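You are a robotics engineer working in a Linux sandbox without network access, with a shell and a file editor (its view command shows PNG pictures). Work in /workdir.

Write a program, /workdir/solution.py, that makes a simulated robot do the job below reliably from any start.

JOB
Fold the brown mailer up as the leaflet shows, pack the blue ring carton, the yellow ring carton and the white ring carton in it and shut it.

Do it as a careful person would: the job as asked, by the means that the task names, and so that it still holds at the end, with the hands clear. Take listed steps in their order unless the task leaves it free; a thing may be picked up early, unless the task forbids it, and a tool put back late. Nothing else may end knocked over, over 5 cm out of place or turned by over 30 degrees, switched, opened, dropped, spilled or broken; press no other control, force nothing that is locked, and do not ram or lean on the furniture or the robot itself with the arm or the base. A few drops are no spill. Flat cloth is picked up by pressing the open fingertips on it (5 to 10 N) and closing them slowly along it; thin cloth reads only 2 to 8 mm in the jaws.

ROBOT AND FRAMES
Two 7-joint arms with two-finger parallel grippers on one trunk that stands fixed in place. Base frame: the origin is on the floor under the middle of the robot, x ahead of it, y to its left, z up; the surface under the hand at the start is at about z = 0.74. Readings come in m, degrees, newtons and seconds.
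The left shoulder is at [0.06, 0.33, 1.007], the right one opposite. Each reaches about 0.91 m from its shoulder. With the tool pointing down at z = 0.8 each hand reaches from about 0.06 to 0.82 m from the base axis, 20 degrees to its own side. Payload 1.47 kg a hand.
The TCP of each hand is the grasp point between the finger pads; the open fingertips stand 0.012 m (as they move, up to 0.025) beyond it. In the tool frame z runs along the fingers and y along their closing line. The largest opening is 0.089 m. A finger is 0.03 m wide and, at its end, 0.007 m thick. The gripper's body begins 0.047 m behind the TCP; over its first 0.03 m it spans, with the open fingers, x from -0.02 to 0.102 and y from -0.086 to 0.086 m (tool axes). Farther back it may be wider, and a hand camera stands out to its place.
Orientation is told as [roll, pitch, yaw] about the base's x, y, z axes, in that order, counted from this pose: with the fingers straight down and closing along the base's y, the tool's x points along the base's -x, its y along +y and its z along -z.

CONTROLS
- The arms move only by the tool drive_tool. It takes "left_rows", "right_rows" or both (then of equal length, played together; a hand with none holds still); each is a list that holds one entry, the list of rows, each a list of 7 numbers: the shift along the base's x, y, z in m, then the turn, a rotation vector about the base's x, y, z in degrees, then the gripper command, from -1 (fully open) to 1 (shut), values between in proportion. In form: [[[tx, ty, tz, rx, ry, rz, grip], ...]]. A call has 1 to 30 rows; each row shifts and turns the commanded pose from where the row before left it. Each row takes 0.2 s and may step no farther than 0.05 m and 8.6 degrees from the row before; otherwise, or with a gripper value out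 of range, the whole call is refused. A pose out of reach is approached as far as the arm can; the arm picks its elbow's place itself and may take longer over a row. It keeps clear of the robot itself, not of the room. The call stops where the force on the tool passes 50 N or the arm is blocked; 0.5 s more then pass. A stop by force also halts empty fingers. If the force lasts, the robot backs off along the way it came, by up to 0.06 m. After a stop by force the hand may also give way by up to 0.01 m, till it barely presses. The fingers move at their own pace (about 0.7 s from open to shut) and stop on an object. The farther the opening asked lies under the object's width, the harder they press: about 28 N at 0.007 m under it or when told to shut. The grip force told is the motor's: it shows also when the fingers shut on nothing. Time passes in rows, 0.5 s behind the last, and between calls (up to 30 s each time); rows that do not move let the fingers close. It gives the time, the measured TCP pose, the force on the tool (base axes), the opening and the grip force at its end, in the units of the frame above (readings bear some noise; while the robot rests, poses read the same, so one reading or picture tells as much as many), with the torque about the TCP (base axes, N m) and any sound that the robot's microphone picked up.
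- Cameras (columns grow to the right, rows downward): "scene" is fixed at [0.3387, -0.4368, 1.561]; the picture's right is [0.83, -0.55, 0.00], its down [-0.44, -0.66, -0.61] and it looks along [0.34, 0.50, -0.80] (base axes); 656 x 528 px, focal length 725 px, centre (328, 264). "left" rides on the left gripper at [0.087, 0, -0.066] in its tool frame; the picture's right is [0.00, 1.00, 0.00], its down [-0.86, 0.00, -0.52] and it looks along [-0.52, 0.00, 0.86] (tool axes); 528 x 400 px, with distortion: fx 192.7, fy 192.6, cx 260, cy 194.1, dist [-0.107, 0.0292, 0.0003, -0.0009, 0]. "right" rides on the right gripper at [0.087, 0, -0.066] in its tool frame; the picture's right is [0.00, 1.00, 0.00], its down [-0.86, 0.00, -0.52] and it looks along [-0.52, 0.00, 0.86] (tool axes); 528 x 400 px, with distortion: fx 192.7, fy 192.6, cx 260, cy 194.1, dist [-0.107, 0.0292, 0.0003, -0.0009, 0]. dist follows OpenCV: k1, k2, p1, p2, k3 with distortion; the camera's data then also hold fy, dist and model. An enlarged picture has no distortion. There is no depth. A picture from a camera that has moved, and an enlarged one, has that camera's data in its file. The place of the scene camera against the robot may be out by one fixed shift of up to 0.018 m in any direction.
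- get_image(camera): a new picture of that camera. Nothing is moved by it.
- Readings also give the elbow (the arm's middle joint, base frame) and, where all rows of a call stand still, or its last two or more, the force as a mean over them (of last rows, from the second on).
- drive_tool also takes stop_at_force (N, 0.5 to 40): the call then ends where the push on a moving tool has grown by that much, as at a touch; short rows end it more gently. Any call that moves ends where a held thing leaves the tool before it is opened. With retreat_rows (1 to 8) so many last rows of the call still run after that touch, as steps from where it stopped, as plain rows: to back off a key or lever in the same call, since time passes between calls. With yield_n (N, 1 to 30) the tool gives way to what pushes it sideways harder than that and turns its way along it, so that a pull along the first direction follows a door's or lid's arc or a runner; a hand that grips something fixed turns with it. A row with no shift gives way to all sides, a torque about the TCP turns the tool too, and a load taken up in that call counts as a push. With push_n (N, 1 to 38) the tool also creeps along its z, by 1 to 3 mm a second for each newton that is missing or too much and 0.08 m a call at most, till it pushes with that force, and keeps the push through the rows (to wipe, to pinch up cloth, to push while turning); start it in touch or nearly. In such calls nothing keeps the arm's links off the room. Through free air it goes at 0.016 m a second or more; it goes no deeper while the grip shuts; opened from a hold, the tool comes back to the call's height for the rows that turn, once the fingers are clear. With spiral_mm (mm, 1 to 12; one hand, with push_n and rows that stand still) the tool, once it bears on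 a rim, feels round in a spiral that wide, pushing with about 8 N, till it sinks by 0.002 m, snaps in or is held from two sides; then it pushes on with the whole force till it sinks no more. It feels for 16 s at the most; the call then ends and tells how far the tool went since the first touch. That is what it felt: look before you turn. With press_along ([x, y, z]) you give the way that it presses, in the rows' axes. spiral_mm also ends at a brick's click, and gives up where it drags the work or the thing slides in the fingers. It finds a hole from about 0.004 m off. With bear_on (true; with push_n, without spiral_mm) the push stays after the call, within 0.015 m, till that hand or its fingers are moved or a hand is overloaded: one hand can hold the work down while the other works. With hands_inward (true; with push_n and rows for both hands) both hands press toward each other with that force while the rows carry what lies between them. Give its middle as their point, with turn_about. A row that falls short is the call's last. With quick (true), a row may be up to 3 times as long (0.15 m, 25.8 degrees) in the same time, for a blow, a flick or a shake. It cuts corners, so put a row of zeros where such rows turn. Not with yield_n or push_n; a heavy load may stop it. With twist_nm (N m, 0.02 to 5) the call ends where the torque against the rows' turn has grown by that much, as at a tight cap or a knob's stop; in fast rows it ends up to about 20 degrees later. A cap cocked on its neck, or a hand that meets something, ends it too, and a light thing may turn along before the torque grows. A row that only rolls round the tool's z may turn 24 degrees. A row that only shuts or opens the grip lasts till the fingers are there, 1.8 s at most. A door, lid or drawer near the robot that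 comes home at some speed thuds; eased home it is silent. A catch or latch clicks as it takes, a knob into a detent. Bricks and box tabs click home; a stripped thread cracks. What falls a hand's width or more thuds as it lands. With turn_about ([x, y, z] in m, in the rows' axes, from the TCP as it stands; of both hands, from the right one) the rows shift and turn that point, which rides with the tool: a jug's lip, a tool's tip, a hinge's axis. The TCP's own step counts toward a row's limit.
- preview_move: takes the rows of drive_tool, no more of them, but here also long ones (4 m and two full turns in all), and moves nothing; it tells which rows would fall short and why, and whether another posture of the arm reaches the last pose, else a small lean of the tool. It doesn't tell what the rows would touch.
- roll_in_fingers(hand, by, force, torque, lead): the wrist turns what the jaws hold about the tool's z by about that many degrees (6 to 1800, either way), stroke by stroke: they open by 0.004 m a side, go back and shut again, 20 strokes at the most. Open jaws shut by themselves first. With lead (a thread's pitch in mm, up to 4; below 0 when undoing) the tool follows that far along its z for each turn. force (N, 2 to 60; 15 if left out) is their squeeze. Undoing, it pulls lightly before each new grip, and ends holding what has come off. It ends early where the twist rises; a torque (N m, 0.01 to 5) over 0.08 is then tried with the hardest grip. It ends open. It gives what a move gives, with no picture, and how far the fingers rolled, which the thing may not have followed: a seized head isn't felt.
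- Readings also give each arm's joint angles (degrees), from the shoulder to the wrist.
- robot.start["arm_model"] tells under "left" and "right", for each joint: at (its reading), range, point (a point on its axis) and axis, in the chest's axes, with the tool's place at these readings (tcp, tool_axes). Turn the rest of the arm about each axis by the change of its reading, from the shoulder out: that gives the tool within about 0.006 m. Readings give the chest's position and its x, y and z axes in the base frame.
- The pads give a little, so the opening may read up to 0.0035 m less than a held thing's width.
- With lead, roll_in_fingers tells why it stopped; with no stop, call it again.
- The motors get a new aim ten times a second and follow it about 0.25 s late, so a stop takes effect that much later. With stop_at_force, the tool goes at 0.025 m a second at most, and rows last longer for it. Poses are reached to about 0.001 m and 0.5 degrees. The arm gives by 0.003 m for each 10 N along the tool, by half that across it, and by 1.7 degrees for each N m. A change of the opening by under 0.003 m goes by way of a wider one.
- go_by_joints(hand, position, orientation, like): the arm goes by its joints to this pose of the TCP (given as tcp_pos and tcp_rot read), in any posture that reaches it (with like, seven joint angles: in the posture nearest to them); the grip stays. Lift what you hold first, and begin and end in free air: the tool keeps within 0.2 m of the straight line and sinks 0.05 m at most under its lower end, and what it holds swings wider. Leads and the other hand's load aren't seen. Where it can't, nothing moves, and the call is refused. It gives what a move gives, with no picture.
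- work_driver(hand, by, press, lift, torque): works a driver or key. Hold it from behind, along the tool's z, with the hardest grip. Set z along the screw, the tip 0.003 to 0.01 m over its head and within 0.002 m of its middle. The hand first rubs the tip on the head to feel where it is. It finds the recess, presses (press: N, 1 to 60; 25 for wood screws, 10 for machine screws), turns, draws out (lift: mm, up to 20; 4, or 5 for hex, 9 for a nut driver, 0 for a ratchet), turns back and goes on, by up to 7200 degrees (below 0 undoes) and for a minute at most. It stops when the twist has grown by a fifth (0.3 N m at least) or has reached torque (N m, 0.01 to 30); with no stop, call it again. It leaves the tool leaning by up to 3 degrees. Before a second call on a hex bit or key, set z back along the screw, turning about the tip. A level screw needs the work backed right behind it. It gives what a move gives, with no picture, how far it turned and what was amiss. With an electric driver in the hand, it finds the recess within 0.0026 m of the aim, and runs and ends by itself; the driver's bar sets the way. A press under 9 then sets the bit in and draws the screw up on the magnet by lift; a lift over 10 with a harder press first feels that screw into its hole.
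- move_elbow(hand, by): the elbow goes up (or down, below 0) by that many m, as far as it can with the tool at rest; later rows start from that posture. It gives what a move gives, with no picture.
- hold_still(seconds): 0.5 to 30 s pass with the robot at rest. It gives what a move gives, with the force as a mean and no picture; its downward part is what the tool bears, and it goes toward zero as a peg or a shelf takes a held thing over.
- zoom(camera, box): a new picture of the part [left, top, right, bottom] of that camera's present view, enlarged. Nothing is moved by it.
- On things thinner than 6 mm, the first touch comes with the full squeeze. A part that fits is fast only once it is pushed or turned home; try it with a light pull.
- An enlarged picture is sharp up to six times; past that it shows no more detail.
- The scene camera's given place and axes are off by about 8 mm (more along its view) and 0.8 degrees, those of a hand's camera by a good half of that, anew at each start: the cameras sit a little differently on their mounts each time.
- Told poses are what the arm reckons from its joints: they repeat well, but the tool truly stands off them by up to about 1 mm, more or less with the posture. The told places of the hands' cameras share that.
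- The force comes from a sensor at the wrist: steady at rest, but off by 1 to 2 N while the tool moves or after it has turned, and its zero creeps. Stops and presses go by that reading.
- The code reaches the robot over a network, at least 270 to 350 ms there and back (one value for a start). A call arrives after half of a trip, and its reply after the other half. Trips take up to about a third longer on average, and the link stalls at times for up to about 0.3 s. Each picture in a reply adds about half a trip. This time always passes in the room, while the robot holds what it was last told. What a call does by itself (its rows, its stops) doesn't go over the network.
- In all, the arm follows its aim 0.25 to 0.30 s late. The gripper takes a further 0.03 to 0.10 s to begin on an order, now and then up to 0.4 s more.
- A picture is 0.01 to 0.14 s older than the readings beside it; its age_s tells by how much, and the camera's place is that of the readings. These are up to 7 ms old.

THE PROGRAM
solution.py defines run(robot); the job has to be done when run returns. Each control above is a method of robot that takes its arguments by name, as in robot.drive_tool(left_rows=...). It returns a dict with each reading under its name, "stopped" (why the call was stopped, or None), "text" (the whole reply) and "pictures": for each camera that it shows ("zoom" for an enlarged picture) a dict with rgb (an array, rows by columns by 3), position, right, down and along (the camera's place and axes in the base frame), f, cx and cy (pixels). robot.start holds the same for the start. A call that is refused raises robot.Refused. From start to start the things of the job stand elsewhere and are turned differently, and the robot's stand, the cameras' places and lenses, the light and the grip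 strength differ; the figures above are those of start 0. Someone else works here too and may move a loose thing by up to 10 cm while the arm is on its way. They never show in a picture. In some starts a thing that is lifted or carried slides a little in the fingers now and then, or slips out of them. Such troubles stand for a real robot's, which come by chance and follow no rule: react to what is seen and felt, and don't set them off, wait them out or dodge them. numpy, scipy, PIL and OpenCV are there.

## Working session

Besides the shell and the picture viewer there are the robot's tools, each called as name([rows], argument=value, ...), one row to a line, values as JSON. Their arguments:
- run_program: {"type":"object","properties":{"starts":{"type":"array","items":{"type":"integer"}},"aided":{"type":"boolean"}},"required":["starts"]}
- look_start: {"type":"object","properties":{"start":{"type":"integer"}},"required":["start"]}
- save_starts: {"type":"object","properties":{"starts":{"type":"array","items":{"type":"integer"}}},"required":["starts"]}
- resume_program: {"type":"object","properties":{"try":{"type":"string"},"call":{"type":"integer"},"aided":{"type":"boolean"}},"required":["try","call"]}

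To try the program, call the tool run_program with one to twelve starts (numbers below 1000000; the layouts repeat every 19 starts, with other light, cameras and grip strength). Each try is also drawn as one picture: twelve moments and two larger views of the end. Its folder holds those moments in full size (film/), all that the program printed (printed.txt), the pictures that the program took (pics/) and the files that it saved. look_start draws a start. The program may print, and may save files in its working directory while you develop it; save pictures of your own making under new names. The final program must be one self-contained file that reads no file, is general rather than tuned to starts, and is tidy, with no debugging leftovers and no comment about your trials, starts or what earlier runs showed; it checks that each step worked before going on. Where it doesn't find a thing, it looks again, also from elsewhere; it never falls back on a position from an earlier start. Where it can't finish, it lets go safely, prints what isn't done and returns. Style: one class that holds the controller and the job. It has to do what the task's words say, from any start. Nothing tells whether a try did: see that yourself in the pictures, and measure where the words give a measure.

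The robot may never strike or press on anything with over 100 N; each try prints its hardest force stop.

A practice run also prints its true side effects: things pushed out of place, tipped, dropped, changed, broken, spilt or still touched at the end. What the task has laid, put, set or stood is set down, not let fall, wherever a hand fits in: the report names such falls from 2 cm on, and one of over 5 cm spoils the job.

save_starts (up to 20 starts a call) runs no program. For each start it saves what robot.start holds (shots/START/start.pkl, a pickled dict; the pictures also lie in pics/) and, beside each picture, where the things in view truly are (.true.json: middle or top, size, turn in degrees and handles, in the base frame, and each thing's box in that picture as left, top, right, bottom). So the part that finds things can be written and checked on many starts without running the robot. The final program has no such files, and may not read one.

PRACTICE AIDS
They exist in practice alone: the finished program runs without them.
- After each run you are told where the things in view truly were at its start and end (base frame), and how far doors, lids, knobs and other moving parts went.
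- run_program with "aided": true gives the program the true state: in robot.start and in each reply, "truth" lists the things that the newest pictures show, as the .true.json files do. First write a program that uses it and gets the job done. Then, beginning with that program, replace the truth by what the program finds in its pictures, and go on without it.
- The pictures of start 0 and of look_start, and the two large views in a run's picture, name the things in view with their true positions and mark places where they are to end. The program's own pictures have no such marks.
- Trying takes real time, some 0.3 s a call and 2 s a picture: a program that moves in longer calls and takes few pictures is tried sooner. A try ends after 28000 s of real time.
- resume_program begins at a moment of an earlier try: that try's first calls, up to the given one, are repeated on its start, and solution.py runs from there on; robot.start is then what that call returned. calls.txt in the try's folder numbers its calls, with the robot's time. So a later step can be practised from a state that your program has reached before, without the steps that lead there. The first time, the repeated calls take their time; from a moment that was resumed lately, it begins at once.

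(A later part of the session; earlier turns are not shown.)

```bash
cd /workdir/dev; ls; wc -l p/*.py; cat p/head.py p/job.py
```

```text
base.py
cam.py
e1.py
e2.py
exp.py
fin.py
fin.sh
first_success.py
geo.py
gripview.py
log.sh
m_early.py
mk.sh
mont.py
off.py
old
p
rep.py
sim.py
top.py
tr.py
vt.py
wide.py
   99 p/carry.py
  108 p/dbg.py
  235 p/fold.py
  260 p/head.py
   64 p/job.py
   83 p/lid.py
  132 p/move.py
  168 p/see.py
    4 p/tail.py
 1153 total
"""Fold a mailer from its blank, pack three ring cartons in it and shut it.

Lengths are in mm, angles in degrees.
A place is (x, y, turn) on the table. The mailer's own axes start at the middle of its base:
X to the right, Y toward the lid, Z up; at turn 0 the lid points away from the robot.
A pose of a hand is (x, y, z of the fingertips, yaw, lean toward x, lean toward y, opening).
"""
import itertools
import re
from types import SimpleNamespace

import cv2
import numpy as np
from scipy.ndimage import map_coordinates
from scipy.optimize import least_squares
from scipy.spatial.transform import Rotation

HANDS = ("left", "right")
SIGNS = {"left": 1, "right": -1}
SHOULDERS = {"left": (60, 330), "right": (60, -330)}
DOWN = np.diag([-1.0, 1, -1])
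OPEN = 89.0
CARD = 3.0
FREE_HEIGHT = 155
WORK_Y = 70
TRIES = 4
CARTON_LIES = ((38, 60, 28), (28, 60, 38))
CARTON_SEATS = {"blue": (-47, 20), "yellow": (47, 20), "white": (0, -19)}
NOTCH_PAIRS = np.array([((152.7, 74.5), (-152.7, -74.5)), ((152.7, -74.5), (-152.7, 74.5)),
                        ((152.7, -74.5), (-86.5, 234)), ((86.5, 234), (-152.7, -74.5))])


def both_sides(half):
    return half + [(-x, y) for x, y in reversed(half)]


def die_line():
    """For each (panel, side): its parent, how far out its crease lies, which way it extends, and its outline."""
    base, front, back, lid = ("base", 0), ("front", 0), ("back", 0), ("lid", 0)
    panels = {
        base: (None, 0, (0, 1), both_sides([(95.8, -57.4), (95.8, 57.4)])),
        front: (base, 57.4, (0, -1), both_sides([(4, -102.5), (10.5, -112.2), (93.7, -112.2), (93.7, -57.4)])),
        back: (base, 57.4, (0, 1), both_sides([(93.7, 57.4), (93.7, 112.7)])),
        lid: (back, 112.7, (0, 1), both_sides([(85, 112.7), (85, 224.2)])),
        ("flap", 0): (lid, 224.2, (0, 1), both_sides([(80, 224.2), (80, 254), (77, 264), (70, 271), (60, 273.5)])),
    }
    ear = np.array([(92.6, 60.2), (142, 60.2), (146.2, 64.3), (146.2, 95), (121, 108.8), (92.6, 110.5)])
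    wing = np.array([(84.4, 115.8), (91.5, 116.3), (107, 128), (126, 154.5), (130.8, 164), (130.8, 202.5), (84.4, 218)])
    outer = np.array([(95.8, -58.9), (151.5, -58.9), (151.5, 58.9), (95.8, 58.9)])
    top = np.array([(150.8, -55), (157.6, -55), (157.6, 55), (150.8, 55)])
    inner = np.array(both_sides([(55, 157.6), (52, 211), (41, 211), (41, 213.7), (19, 213.7), (19, 211)]))[:, ::-1]
    for side in (-1, 1):
        panels["front ear", side] = (front, 92.6, (side, 0), ear * (side, -1))
        panels["back ear", side] = (back, 92.6, (side, 0), ear * (side, 1))
        panels["wing", side] = (lid, 84.4, (side, 0), wing * (side, 1))
        panels["outer", side] = (base, 95.8, (side, 0), outer * (side, 1))
        panels["top", side] = (("outer", side), 150.8, (side, 0), top * (side, 1))
        panels["inner", side] = (("top", side), 157.6, (side, 0), inner * (side, 1))
    return panels


PANELS = die_line()


def wrap(degrees, period=360):
    return (degrees + period / 2) % period - period / 2


def polar(radius, degrees):
    return radius * np.array([np.cos(np.radians(degrees)), np.sin(np.radians(degrees))])


def rotation(axis, degrees):
    return Rotation.from_rotvec(np.radians(degrees) * np.asarray(axis, float)).as_matrix()


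def placed(points, places, table):
    """Base-frame positions of a thing's own points, for one place or an array of places."""
    points, places = np.asarray(points, float), np.asarray(places, float)
    x, y, turn = (places[..., i].reshape(places.shape[:-1] + (1,) * (points.ndim - 1)) for i in range(3))
    sin, cos = np.sin(np.radians(turn)), np.cos(np.radians(turn))
    right, ahead, up = np.moveaxis(points, -1, 0)
    return np.stack(np.broadcast_arrays(x + sin * right + cos * ahead, y - cos * right + sin * ahead, table + up), -1)


def beads(outline, spacing=7):
    """Points strung along a closed outline, its corners among them."""
    sides = zip(np.asarray(outline, float), np.roll(outline, -1, 0))
    return np.vstack([np.linspace(a, b, int(np.linalg.norm(b - a) / spacing) + 1, endpoint=False) for a, b in sides])


def dots(outline, spacing=20):
    """Points spread evenly inside an outline."""
    ticks = np.arange(-290.0, 291, spacing)
    inside = [dot for dot in itertools.product(ticks, ticks) if cv2.pointPolygonTest(np.float32(outline), dot, False) > 0]
    return np.reshape(inside, (-1, 2))


def folded(folds, points_of=beads):
    """Points and normal of each panel of a mailer whose creases are bent by these angles."""
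    frames, shape = {None: (np.eye(3), np.array([0, 0, CARD / 2]))}, {}
    for name, (parent, distance, (x, y), outline) in PANELS.items():
        (axes, origin), crease = frames[parent], distance * np.array([x, y, 0])
        bent = axes @ rotation([y, -x, 0], folds.get(name, 0))
        frames[name] = bent, origin + (axes - bent) @ crease
        shape[name] = points_of(outline) @ bent[:, :2].T + frames[name][1], bent[:, 2]
    return shape


def search(score, middle, spans, steps, rounds=3):
    """The best place on a grid that is refined round by round, and its score."""
    spans, steps = np.array(spans, float), np.array(steps, float)
    for _ in range(rounds):
        ticks = (np.arange(-(span // step), span // step + 1) * step for span, step in zip(spans, steps))
        grid = middle + np.array(list(itertools.product(*ticks)))
        scores = np.concatenate([score(part) for part in np.array_split(grid, len(grid) // 1000 + 1)])
        middle, spans, steps = grid[scores.argmax()], 1.4 * steps, steps / 3
    return middle, scores.max()


def make_view(picture):
    """A hand camera's picture, white-balanced on its grey parts, with maps of where it shows brown card."""
    rgb = cv2.GaussianBlur(picture["rgb"].astype(np.float32), (0, 0), 0.7) + 2
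    red, green, blue = np.moveaxis(rgb, -1, 0)
    grey = (abs(np.log(red / blue)) < 0.38) & (abs(np.log(green ** 2 / red / blue)) < 0.25) & (green > 35)
    rgb /= np.median(rgb[grey] / green[grey, None], axis=0) * np.median(green[grey])
    red, green, blue = np.moveaxis(rgb, -1, 0)
    hue = np.clip((red / green - 0.98) / 0.05, 0, 1) * np.clip((blue / red - 0.22) / 0.1, 0, 1)
    brown = hue * np.clip((red / blue - 1.25) / 0.3, 0, 1)
    hidden = cv2.dilate(((green < 0.42) & (brown < 0.3)).astype(np.uint8), np.ones((3, 3), np.uint8))
    return SimpleNamespace(
        rgb=rgb, card=hue * np.maximum(red - blue, 0), brown=2 * brown - 1,
        hidden=cv2.morphologyEx(hidden, cv2.MORPH_OPEN, np.ones((9, 9), np.uint8)) > 0,
        position=1000 * np.array(picture["position"]), axes=np.column_stack([picture[k] for k in ("right", "down", "along")]),
        focus=np.array([picture["f"], picture.get("fy", picture["f"])]), centre=np.array([picture["cx"], picture["cy"]]) - 0.5,
        lens=picture.get("dist", np.zeros(5)), error=np.zeros(6))


def project(view, points):
    """Pixels of base-frame points; view.error is the camera's shift and turn on its mount."""
    local = ((points - view.position) @ view.axes - view.error[:3]) @ rotation(view.error[3:], 1)
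    x, y = (np.clip(local[..., i] / np.maximum(local[..., 2], 1e-3), -4, 4) for i in (0, 1))
    (k1, k2, p1, p2, k3), r = view.lens, x * x + y * y
    radial = 1 + r * (k1 + r * (k2 + r * k3))
    bent = x * radial + 2 * p1 * x * y + p2 * (r + 2 * x * x), y * radial + 2 * p2 * x * y + p1 * (r + 2 * y * y)
    return np.stack(bent, -1) * view.focus + view.centre


def sample(image, pixels, outside=0.0):
    if image.ndim == 3:
        return np.stack([sample(image[..., i], pixels, outside) for i in range(3)], -1)
    return map_coordinates(np.asarray(image, np.float32), np.moveaxis(pixels[..., ::-1], -1, 0), order=1, cval=outside)


def silhouette(view, outlines):
    mask = np.zeros(view.card.shape, np.uint8)
    for outline in outlines:
        cv2.fillPoly(mask, [np.round(16 * project(view, outline)).astype(np.int32)], 1, shift=4)
    return mask


def match_edges(view, shape, panels, place, table, reach):
    """Pair points of these panels' outlines with the nearest border of brown card, up to reach pixels off.

    Gives the points (mailer's axes), their normals and the borders' offsets in the picture, and how many were sought.
    """
    mask = silhouette(view, [placed(outline, place, table) for outline, _ in shape.values()])
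    starts = np.vstack([shape[name][0] for name in panels])
    ends = np.vstack([np.roll(shape[name][0], -1, 0) for name in panels])
    faces = np.vstack([np.tile(CARD / 2 * shape[name][1], (len(shape[name][0]), 1)) for name in panels])
    points = (starts + ends) / 2
    pixels, ahead, raised = (project(view, placed(p, place, table)) for p in (points, ends, points + faces))
    normals = (ahead - pixels)[:, ::-1] * (1, -1) / np.linalg.norm(ahead - pixels + 1e-9, axis=1)[:, None]
    normals *= np.where(sample(mask, pixels + 3 * normals) > 0.5, -1, 1)[:, None]
    points += faces * np.sign(((raised - pixels) * normals).sum(1))[:, None]
    sought = (sample(mask, pixels - 3 * normals) > 0.5) & (sample(mask, pixels + 2 * normals, 1) < 0.5)
    sought &= (sample(mask | view.hidden, pixels + 6 * normals, 1) < 0.5) & (sample(view.hidden, pixels - 3 * normals, 1) < 0.5)
    offsets = np.arange(-reach - 2, reach + 2.1, 0.5)
    lines = pixels[:, None] + offsets[:, None] * normals[:, None]
    card = sample(view.card, lines, np.nan)
    drop, offsets = np.nan_to_num(card[:, :-8] - card[:, 8:]), offsets[4:-4]
    best = (drop * (1 - 0.3 * abs(offsets) / reach)).argmax(1)
    rows = np.arange(len(best))
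    found = sought & (drop[rows, best] > 0.08) & (drop[rows, best] > 0.5 * card[rows, best])
    weights = np.maximum(drop - 0.6 * drop[rows, best, None], 1e-9) * (abs(offsets - offsets[best, None]) < 4)
    borders = (pixels * normals).sum(1) + (weights * offsets).sum(1) / weights.sum(1)
    return points[found], normals[found], borders[found], sought.sum()


def tone(rgb, colour, ground):
    """How much like this colour each pixel is, from 0 to 1; white is judged against the ground's brightness."""
    red, green, blue = np.moveaxis(np.log(rgb), -1, 0)
    tones = {"blue": (blue - red) / 0.9,
             "yellow": (np.minimum(red, green) - blue - 0.4) / 0.4 * (red - green < 0.5),
             "white": (np.minimum(red, blue) - np.log(ground)) / 0.45}
    return np.clip(tones[colour], 0, 1)


def carton_score(view, tones, sides, size, places, floor):
    """How clearly a carton's edges show in a picture's tones at each of the places; sides is the tone of its sides."""
    corners = np.array([(-1, -1, 2), (1, -1, 2), (1, 1, 2), (-1, 1, 2)]) * size / 2
    steps, middles = [], []
    for level in (corners, corners * (1, 1, 0)):
        starts = project(view, placed(level, places, floor))[:, :, None]
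        edges = np.roll(starts, -1, 1) - starts
        pixels = starts + np.linspace(0.07, 0.93, 7)[:, None] * edges
        outward = edges[..., ::-1] * (-1, 1) / np.linalg.norm(edges + 1e-9, axis=-1, keepdims=True)
        steps.append(sum(sample(tones, pixels - gap * outward) - sample(tones, pixels + gap * outward, 1) for gap in (1.2, 2.5)).mean(2) / 2)
        middles.append(pixels)
    facing = ((middles[1] - middles[0]) * outward).sum(3).mean(2) > 0
    return np.where(facing, (1 - sides) * steps[0] + sides * steps[1], steps[0]).mean(1)


def tool_axes(pose):
    return rotation([-pose[5], pose[4], 0], 1) @ rotation([0, 0, 1], pose[3]) @ DOWN


def pose_from(tip, axes, like):
    """The pose with these tool axes; its yaw is counted on from that of like, whose opening it keeps."""
    up = -axes[:, 2]
    lean = np.degrees(up[:2] / np.sinc(np.arccos(min(up[2], 1)) / np.pi))
    level = rotation([lean[1], -lean[0], 0], 1) @ axes
    return np.r_[tip, like[3] + wrap(np.degrees(np.arctan2(-level[1, 0], -level[0, 0])) - like[3]), lean, like[6]]


def tip_length(opening):
    """How far the fingertips stand beyond the TCP."""
    return np.sqrt(55.0 ** 2 - (opening / 2 - 9) ** 2) - 30


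def tcp_of(pose):
    return pose[:3] - tool_axes(pose)[:, 2] * tip_length(pose[6])


def row_between(start, end):
    turn = Rotation.from_matrix(tool_axes(end) @ tool_axes(start).T).as_rotvec(degrees=True)
    return np.r_[(tcp_of(end) - tcp_of(start)) / 1000, turn, np.clip(1 - 2 * end[6] / OPEN, -1, 1)].tolist()


def above(pose, height):
    return pose + [0, 0, height, 0, 0, 0, 0]



def at_least(pose, z):
    return above(pose, max(0, z - pose[2]))


def bearing(hand, point):
    x, y = np.subtract(point[:2], SHOULDERS[hand])
    return np.degrees(np.arctan2(y, x))


def spin(hand, pose):
    """How far the wrist is wound at this pose; it runs from 5 to 355."""
    return SIGNS[hand] * (pose[3] - bearing(hand, pose))


def in_reach(hand, pose):
    return np.linalg.norm(pose[:2] + 4.3 * pose[4:6] - SHOULDERS[hand]) < 790 - 0.1 * pose[2]


class Packer:
    """The controller of both arms and the job that they do."""

    def __init__(self, robot):
        self.robot = robot
        self.reading = robot.start
        self.aim = {hand: np.r_[np.zeros(6), OPEN] for hand in HANDS}
        self.settle()
        self.camera_error = {hand: np.zeros(6) for hand in HANDS}
        self.table = 740.0
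        self.edge = None
        self.place = None
        self.folds = {}
        self.firm = list(PANELS)
        self.cartons = {}
        self.side = 1
        self.carrier = None

    def steps(self):
        return [
            ("find the mailer and the cartons", self.survey),
            *((f"clear the {colour} carton out of the way", self.clear_away, colour) for colour in CARTON_SEATS),
            ("slide the blank to the table's edge", self.slide_blank),
            ("raise the back wall", self.raise_back_wall),
            ("raise the front wall", self.raise_front_wall),
            ("fold the right ears in", self.fold_ears, 1),
            ("fold the left ears in", self.fold_ears, -1),
            ("raise and roll the left side wall", self.make_first_side_wall),
            ("raise and roll the right side wall", self.make_second_side_wall),
            *((f"pack the {colour} carton", self.pack, colour) for colour in CARTON_SEATS),
            ("fold the right wing", self.fold_wing, 1),
            ("bend the tuck flap", self.bend_flap),
            ("fold the left wing", self.fold_wing, -1),
            ("shut the lid", self.shut_lid),
        ]

    def work(self):
        steps = self.steps()
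        while steps and self.attempt(*steps[0]):
            steps.pop(0)
        print("Not done: " + "; ".join(step[0] for step in steps) if steps else "The mailer is packed and shut.")

    def attempt(self, words, step, *arguments):
        """Do a step; where it or its check fails, let go, look and try again."""
        for again in range(TRIES):
            try:
                if again and self.cartons:
                    self.inspect()
                step(*arguments)
                return True
            except (RuntimeError, self.robot.Refused) as trouble:
                print(f"Could not {words}: {trouble}")
                self.let_go_safely()
        return False

    def let_go_safely(self):
        try:
            if self.carrier:
                self.set_down(100)
            self.let_go(*HANDS)
        except (RuntimeError, self.robot.Refused) as trouble:
            print(f"Could not draw back: {trouble}")
```

```bash
cd /workdir/dev; cat p/move.py p/see.py
```

```text
    # ---- Moving ----

    def measured(self, hand):
        axes = Rotation.from_euler("xyz", self.reading[hand + "_tcp_rot"], degrees=True).as_matrix() @ DOWN
        tip = 1000 * np.array(self.reading[hand + "_tcp_pos"]) + axes[:, 2] * tip_length(self.aim[hand][6])
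        return pose_from(tip, axes, self.aim[hand])

    def force(self, hand):
        return np.array(self.reading[hand + "_contact_force"])

    def opening(self, hand):
        return 1000 * self.reading[hand + "_gripper_width"]

    def settle(self):
        """Count further moves from where the hands really are."""
        self.aim = {hand: self.measured(hand) for hand in HANDS}

    def tracks(self, ways, step):
        """Cut both hands' ways into short pieces that keep pace with each other."""
        ways = {hand: np.atleast_2d(ways.get(hand, self.aim[hand])) for hand in HANDS}
        tracks = {hand: [self.aim[hand]] for hand in HANDS}
        for leg in range(max(map(len, ways.values()))):
            ends = {hand: way[min(leg, len(way) - 1)] for hand, way in ways.items()}
            changes = [ends[hand] - tracks[hand][-1] for hand in HANDS]
            count = max(max(np.linalg.norm(change[:3]) / step, np.linalg.norm(change[3:6]) / 7.5) for change in changes)
            for hand, end in ends.items():
                poses = np.linspace(tracks[hand][-1], end, int(max(count - 1e-6, 0)) + 2)[1:]
                tracks[hand] += [np.r_[pose[:6], end[6]] for pose in poses]
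        return tracks

    def move(self, ways, step=35, rest=0, **options):
        """Take the hands through their poses, by at most step a row; tells whether a touch that was asked for ended it."""
        tracks = {hand: track + track[-1:] * rest for hand, track in self.tracks(ways, step).items()}
        for first in range(0, len(tracks["left"]) - 1, 30):
            part = {hand: track[first:first + 31] for hand, track in tracks.items()}
            rows = {hand + "_rows": [list(map(row_between, poses, poses[1:]))] for hand, poses in part.items()}
            self.reading = self.robot.drive_tool(**rows, **options)
            self.aim = {hand: poses[-1] for hand, poses in part.items()}
            stopped = self.reading["stopped"] or next((key for key in self.reading if "out of reach" in key), None)
            if stopped:
                row = first + int((re.findall(r"row (\d+)", stopped) or [1])[0])
                self.aim = {hand: track[min(row, len(track) - 1)] for hand, track in tracks.items()}
                self.settle()
                if "as was asked" in stopped:
                    return True
                if "left the tool" not in stopped or self.carrier:
                    raise RuntimeError(stopped)
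                return self.move({hand: track[row:] for hand, track in tracks.items()}, 1.2 * step, **options)
        return False

    def shift(self, hand, by, **options):
        return self.move({hand: self.aim[hand] + np.r_[by, 0, 0, 0, 0]}, **options)

    def grip(self, hand, opening, rest=0):
        self.move({hand: np.r_[self.aim[hand][:6], opening]}, rest=rest)

    def pinch(self, hand, what):
        self.grip(hand, 0, rest=1)
        if self.opening(hand) < 1.2:
            raise RuntimeError(f"the fingers missed the {what}")

    def press(self, hand, gap, push=22, aside=(0, 0, 0)):
        """Go down by gap and on until the hand pushes straight down with this force."""
        zero, touch = self.force(hand), above(self.aim[hand] + np.r_[aside, 0, 0, 0, 0], -gap)
        give = np.r_[polar(-0.15, bearing(hand, touch)), -1 / 2.3, 0, 0, 0, 0]
        self.move({hand: [touch, touch + push * give]}, step=4, rest=2)
        error = self.force(hand) - zero - [0, 0, push]
        if abs(error).max() > 2.5:
            self.shift(hand, np.clip(error / 2.5, -4, 4), step=3, rest=2)

    def let_go(self, *hands):
        """Ease off, open the fingers and lift the hands clear."""
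        self.move({hand: above(self.measured(hand), 1) for hand in hands}, step=5)
        opened = {hand: np.r_[self.aim[hand][:6], max(self.aim[hand][6], 30)] for hand in hands}
        self.move(opened)
        self.move({hand: at_least(pose, self.table + 85) for hand, pose in opened.items()})

    def home(self, hand, yaw):
        """A free spot beside the mailer, from which the hand's camera sees it and where the hand can turn round."""
        sign = SIGNS[hand]
        y = sign * (200 + max(sign * self.place[1], sign * WORK_Y))
        pose = np.r_[max(self.place[0] - 30, 340), y, self.table + FREE_HEIGHT, yaw, 0, 0, self.aim[hand][6]]
        pose[3] += sign * max(0, 8 - spin(hand, pose))
        return pose

    def swing(self, hand, yaw):
        """Turn the hand round where it is, by the joints, into the posture with the elbow up."""
        goal = np.r_[self.aim[hand][:3], yaw, 0, 0, self.aim[hand][6]]
        posture = [-SIGNS[hand] * bearing(hand, goal), 0, 0, 130, 0, 50, float(np.clip(spin(hand, goal) - 180, -170, 170))]
        self.reading = self.robot.go_by_joints(
            hand=hand, position=(tcp_of(goal) / 1000).tolist(), orientation=[0, 0, float(wrap(yaw))], like=posture)
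        self.aim[hand] = goal
        if self.reading["stopped"]:
            self.settle()
            raise RuntimeError(self.reading["stopped"])

    def travel(self, goals, height=FREE_HEIGHT):
        """Go to the goals by way of this height, and feel for obstacles on the way down."""
        level = self.table + height
        turning = [hand for hand, goal in goals.items() if abs(goal[3] - self.aim[hand][3]) > 60]
        if turning:
            self.move({hand: [at_least(self.aim[hand], level), self.home(hand, self.aim[hand][3])] for hand in turning})
        for hand in turning:
            self.swing(hand, self.home(hand, goals[hand][3])[3])
        self.move({hand: [at_least(self.aim[hand], level), at_least(goal, level)] for hand, goal in goals.items()})
        if any(goal[2] < level for goal in goals.values()) and self.move(goals, step=5, stop_at_force=8):
            raise RuntimeError("something is in the way of the hand")

    # ---- Poses in the mailer's axes, mirrored for work on its left side ----

    @property
    def worker(self):
        return HANDS[self.side > 0]

    @property
    def holder(self):
        return HANDS[self.side < 0]

    def along(self, vector):
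        return rotation([0, 0, 1], self.place[2] - 90) @ (np.asarray(vector, float) * [self.side, 1, 1])

    def pose(self, point, yaw=0, lean=(0, 0), opening=0, at=(0, 0, 0)):
        """The pose that brings the spot at (tool axes, from the fingertips) to a point of the mailer."""
        pose = np.r_[self.place[:2], self.table, self.side * yaw + self.place[2], self.along([*lean, 0])[:2], opening]
        pose[:3] += self.along(point) - tool_axes(pose) @ (np.array(at) * [1, self.side, 1])
        return pose

    def turned(self, pose, pivot, axis, degrees):
        """A pose swung about a line of the mailer."""
        turn, pivot = rotation(self.along(axis), self.side * degrees), self.pose(pivot)[:3]
        return pose_from(pivot + turn @ (pose[:3] - pivot), turn @ tool_axes(pose), pose)

    # ---- Seeing ----

    def view_of(self, hand, picture):
        view = make_view(picture)
        view.hand, view.error = hand, self.camera_error[hand]
        pose = self.measured(hand)
        palm = project(view, tcp_of(pose) + tool_axes(pose) @ (27, 0, -44))
        view.hidden[max(int(palm[1]), 0):] = True
        view.brown[view.hidden] = 0
        return view

    def look(self, hands=HANDS):
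        return [self.view_of(hand, self.robot.get_image(camera=hand)["pictures"][hand]) for hand in hands]

    def lookouts(self, hands=HANDS):
        """Views from where the hands are, then from further spots high over the table."""
        yield self.look(hands)
        for x, apart, yaw in ((430, 170, 10), (480, 330, 30), (600, 250, 180)):
            self.move({hand: at_least(self.aim[hand], self.table + 250) for hand in HANDS})
            for hand, sign in SIGNS.items():
                self.swing(hand, sign * 180)
                self.move({hand: np.r_[x, 50 + sign * apart, self.table + 250, self.aim[hand][3:]]})
                self.swing(hand, sign * yaw)
            yield self.look()

    def top_view(self, view, xs, ys, height=0):
        """The colours of a level grid above the table; NaN where the camera can't see it."""
        pixels = project(view, np.stack(np.broadcast_arrays(xs[:, None], ys, self.table + height), -1))
        return np.where(sample(view.hidden, pixels, 1)[..., None] > 0, np.nan, sample(view.rgb, pixels, np.nan))

    def table_edge(self, views):
        """The x at which the coloured floor gives way to the grey table, if that is in view."""
        xs, ys = np.arange(150.0, 650), np.arange(-300.0, 500, 5)
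        votes = 0
        for view in views:
            tint = np.log(self.top_view(view, xs, ys)).std(2)
            votes = votes + np.nan_to_num(np.clip(tint[:-6], 0.04, 0.14) - np.clip(tint[6:], 0.04, 0.14)).sum(1)
        return xs[3 + votes.argmax()] if votes.max() > 1 else None

    def search_mailer(self, views, middle, spans):
        """The place at which the mailer's panels lie most fully on brown."""
        points = np.vstack([points for points, _ in folded(self.folds, dots).values()])

        def score(places):
            return sum(sample(view.brown, project(view, placed(points, places, self.table))).mean(1) for view in views)

        return search(score, middle, spans, (22, 22, 10))[0]

    def fit_mailer(self, views, place, calibrate=()):
        """Fit the outlines of the mailer's firm panels to the views, and with them the named hands' cameras.

        Gives the place and the share of the outlines that fits.
        """
        shape = folded(self.folds)
        values = np.r_[place, np.zeros(6 * len(calibrate))]
        doubt = np.tile((0.2, 0.2, 0.2, 2, 2, 2), len(calibrate))

        def misfits(values):
            for hand, error in zip(calibrate, values[3:].reshape(-1, 6)):
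                self.camera_error[hand][:] = error
            return np.concatenate([(project(view, placed(points, values[:3], self.table)) * normals).sum(1) - borders
                                   for view, (points, normals, borders, _) in zip(views, matches)])

        for reach in (14, 10, 6, 4, 3):
            matches = [match_edges(view, shape, self.firm, values[:3], self.table, reach) for view in views]
            if sum(len(match[0]) for match in matches) < 25:
                return place, 0
            values = least_squares(lambda v: np.r_[misfits(v), v[3:] * doubt], values, loss="cauchy", f_scale=reach / 4).x
        return np.r_[values[:2], wrap(values[2])], (abs(misfits(values)) < 2).sum() / sum(match[3] for match in matches)

    def locate(self):
        """Find the mailer anew, at or near its last place; gives the views that show it."""
        for views in self.lookouts():
            place, share = self.fit_mailer(views, self.place)
            if share < 0.7:
                place, share = self.fit_mailer(views, self.search_mailer(views, self.place, (140, 140, 50)))
            if share >= 0.6:
                self.place = place
                return views
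        raise RuntimeError("the mailer is not to be seen as it should be")

    def inspect(self):
        """Stand back with both hands and look at the mailer."""
        self.travel({hand: self.home(hand, pose[3] if abs(pose[3]) > 150 else 0) for hand, pose in self.aim.items()}, height=85)
        self.settle()
        return self.locate()

    def seen_fold(self, views, name):
        """The angle of a crease at which the mailer covers the brown in the views best."""
        def agreement(angle):
            outlines = [placed(outline, self.place, self.table) for outline, _ in folded({**self.folds, name: angle}).values()]
            return sum((view.brown * silhouette(view, outlines)).sum() for view in views) - abs(angle - self.folds[name])

        return max(range(-30, 121, 5), key=agreement)

    def confirm(self, expected):
        """Look whether the creases are bent as expected, each given as (usual angle, least angle)."""
        self.folds.update({name: usual for name, (usual, _) in expected.items()})
        views = self.inspect()
        for name in expected:
            self.folds[name] = self.seen_fold(views, name)
        for name, (_, least) in expected.items():
            if self.folds[name] < least:
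                raise RuntimeError(f"the {name[0]} stands at only {self.folds[name]} degrees")

    def carton_spots(self, view, colour):
        """Middles of carton-sized patches of this colour on the table."""
        xs, ys = self.edge + np.arange(0.0, 460, 3), np.arange(-620.0, 680, 3)
        top = np.nan_to_num(self.top_view(view, xs, ys, 20), nan=0.9)
        ground = cv2.medianBlur(np.clip(100 * top[..., 1], 1, 255).astype(np.uint8), 51) / 100
        mask = cv2.morphologyEx(np.uint8(tone(top, colour, ground) > 0.5), cv2.MORPH_CLOSE, np.ones((13, 13), np.uint8))
        _, _, stats, middles = cv2.connectedComponentsWithStats(mask)
        spots = [(xs[0], ys[0]) + 3 * middle[::-1] for middle, stat in zip(middles, stats) if stat[4] > 80 and max(stat[2:4]) < 50]
        labels = self.carton_spots(view, "blue") + self.carton_spots(view, "yellow") if colour == "white" else []
        return [spot for spot in spots if all(np.linalg.norm(spot - label) > 35 for label in labels)]

    def fit_carton(self, view, colour, spot):
        """The carton that shows best near this spot: its place, its size as it lies, and how clearly it shows."""
        ring = np.array([(*spot + polar(65, angle), self.table) for angle in range(0, 360, 10)])
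        ground = np.percentile(sample(view.rgb[..., 1], project(view, ring), 0.5), 65)
        tones = np.maximum(tone(view.rgb, colour, ground), tone(view.rgb, "white", ground))
        tones, fits = cv2.morphologyEx(tones, cv2.MORPH_CLOSE, np.ones((7, 7), np.uint8)), []
        sides = 0.2 if colour == "white" else 1
        for size in CARTON_LIES:
            place, score = search(lambda places: carton_score(view, tones, sides, size, places, self.table),
                                  (*spot, 0), (18, 18, 90), (3, 3, 7.5))
            fits.append(SimpleNamespace(place=place, size=size, score=score - 0.06 * CARTON_LIES.index(size)))
        return max(fits, key=lambda fit: fit.score)

    def seen_carton(self, views, colour):
        """The likeliest carton of this colour in the views, if any."""
        last = self.cartons[colour].place if colour in self.cartons else self.place
        fits = [self.fit_carton(view, colour, spot) for view in views for spot in self.carton_spots(view, colour)]
        return max((fit for fit in fits if fit.score > 0.45), default=None,
                   key=lambda fit: fit.score - np.linalg.norm((fit.place - last)[:2]) / 2000)

    def find_carton(self, colour, lookouts):
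        for views in lookouts:
            carton = self.seen_carton(views, colour)
            if carton:
                self.cartons[colour] = carton
                return carton
        raise RuntimeError(f"the {colour} carton is not to be seen")

    def survey(self):
        """Find the table's edge, the blank and the cartons, and learn from the blank how the cameras sit."""
        for far in self.lookouts():
            self.edge = self.table_edge(far)
            if self.edge:
                guess = self.search_mailer(far, (self.edge + 200, 0, 0), (200, 350, 180))
                self.place, share = self.fit_mailer(far, guess, calibrate=HANDS)
                if share > 0.7:
                    break
        else:
            raise RuntimeError("no flat blank is to be seen on the table")
        middle, near = placed((0, 50, FREE_HEIGHT + 20), self.place, self.table), []
        for yaw in (210, 30):
            for hand, sign in SIGNS.items():
                self.swing(hand, sign * yaw)
            self.move({hand: np.r_[middle + (-20, sign * 150, 0), sign * yaw, 0, 0, 0] for hand, sign in SIGNS.items()}, rest=1)
            near += self.look()
        self.place, share = self.fit_mailer(near, self.search_mailer(near, self.place, (140, 140, 50)), calibrate=HANDS)
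        if share < 0.85:
            raise RuntimeError("the views of the blank don't agree")
        self.edge = self.table_edge(far + near)
        for colour in CARTON_SEATS:
            self.find_carton(colour, itertools.chain([far + near], self.lookouts()))
```

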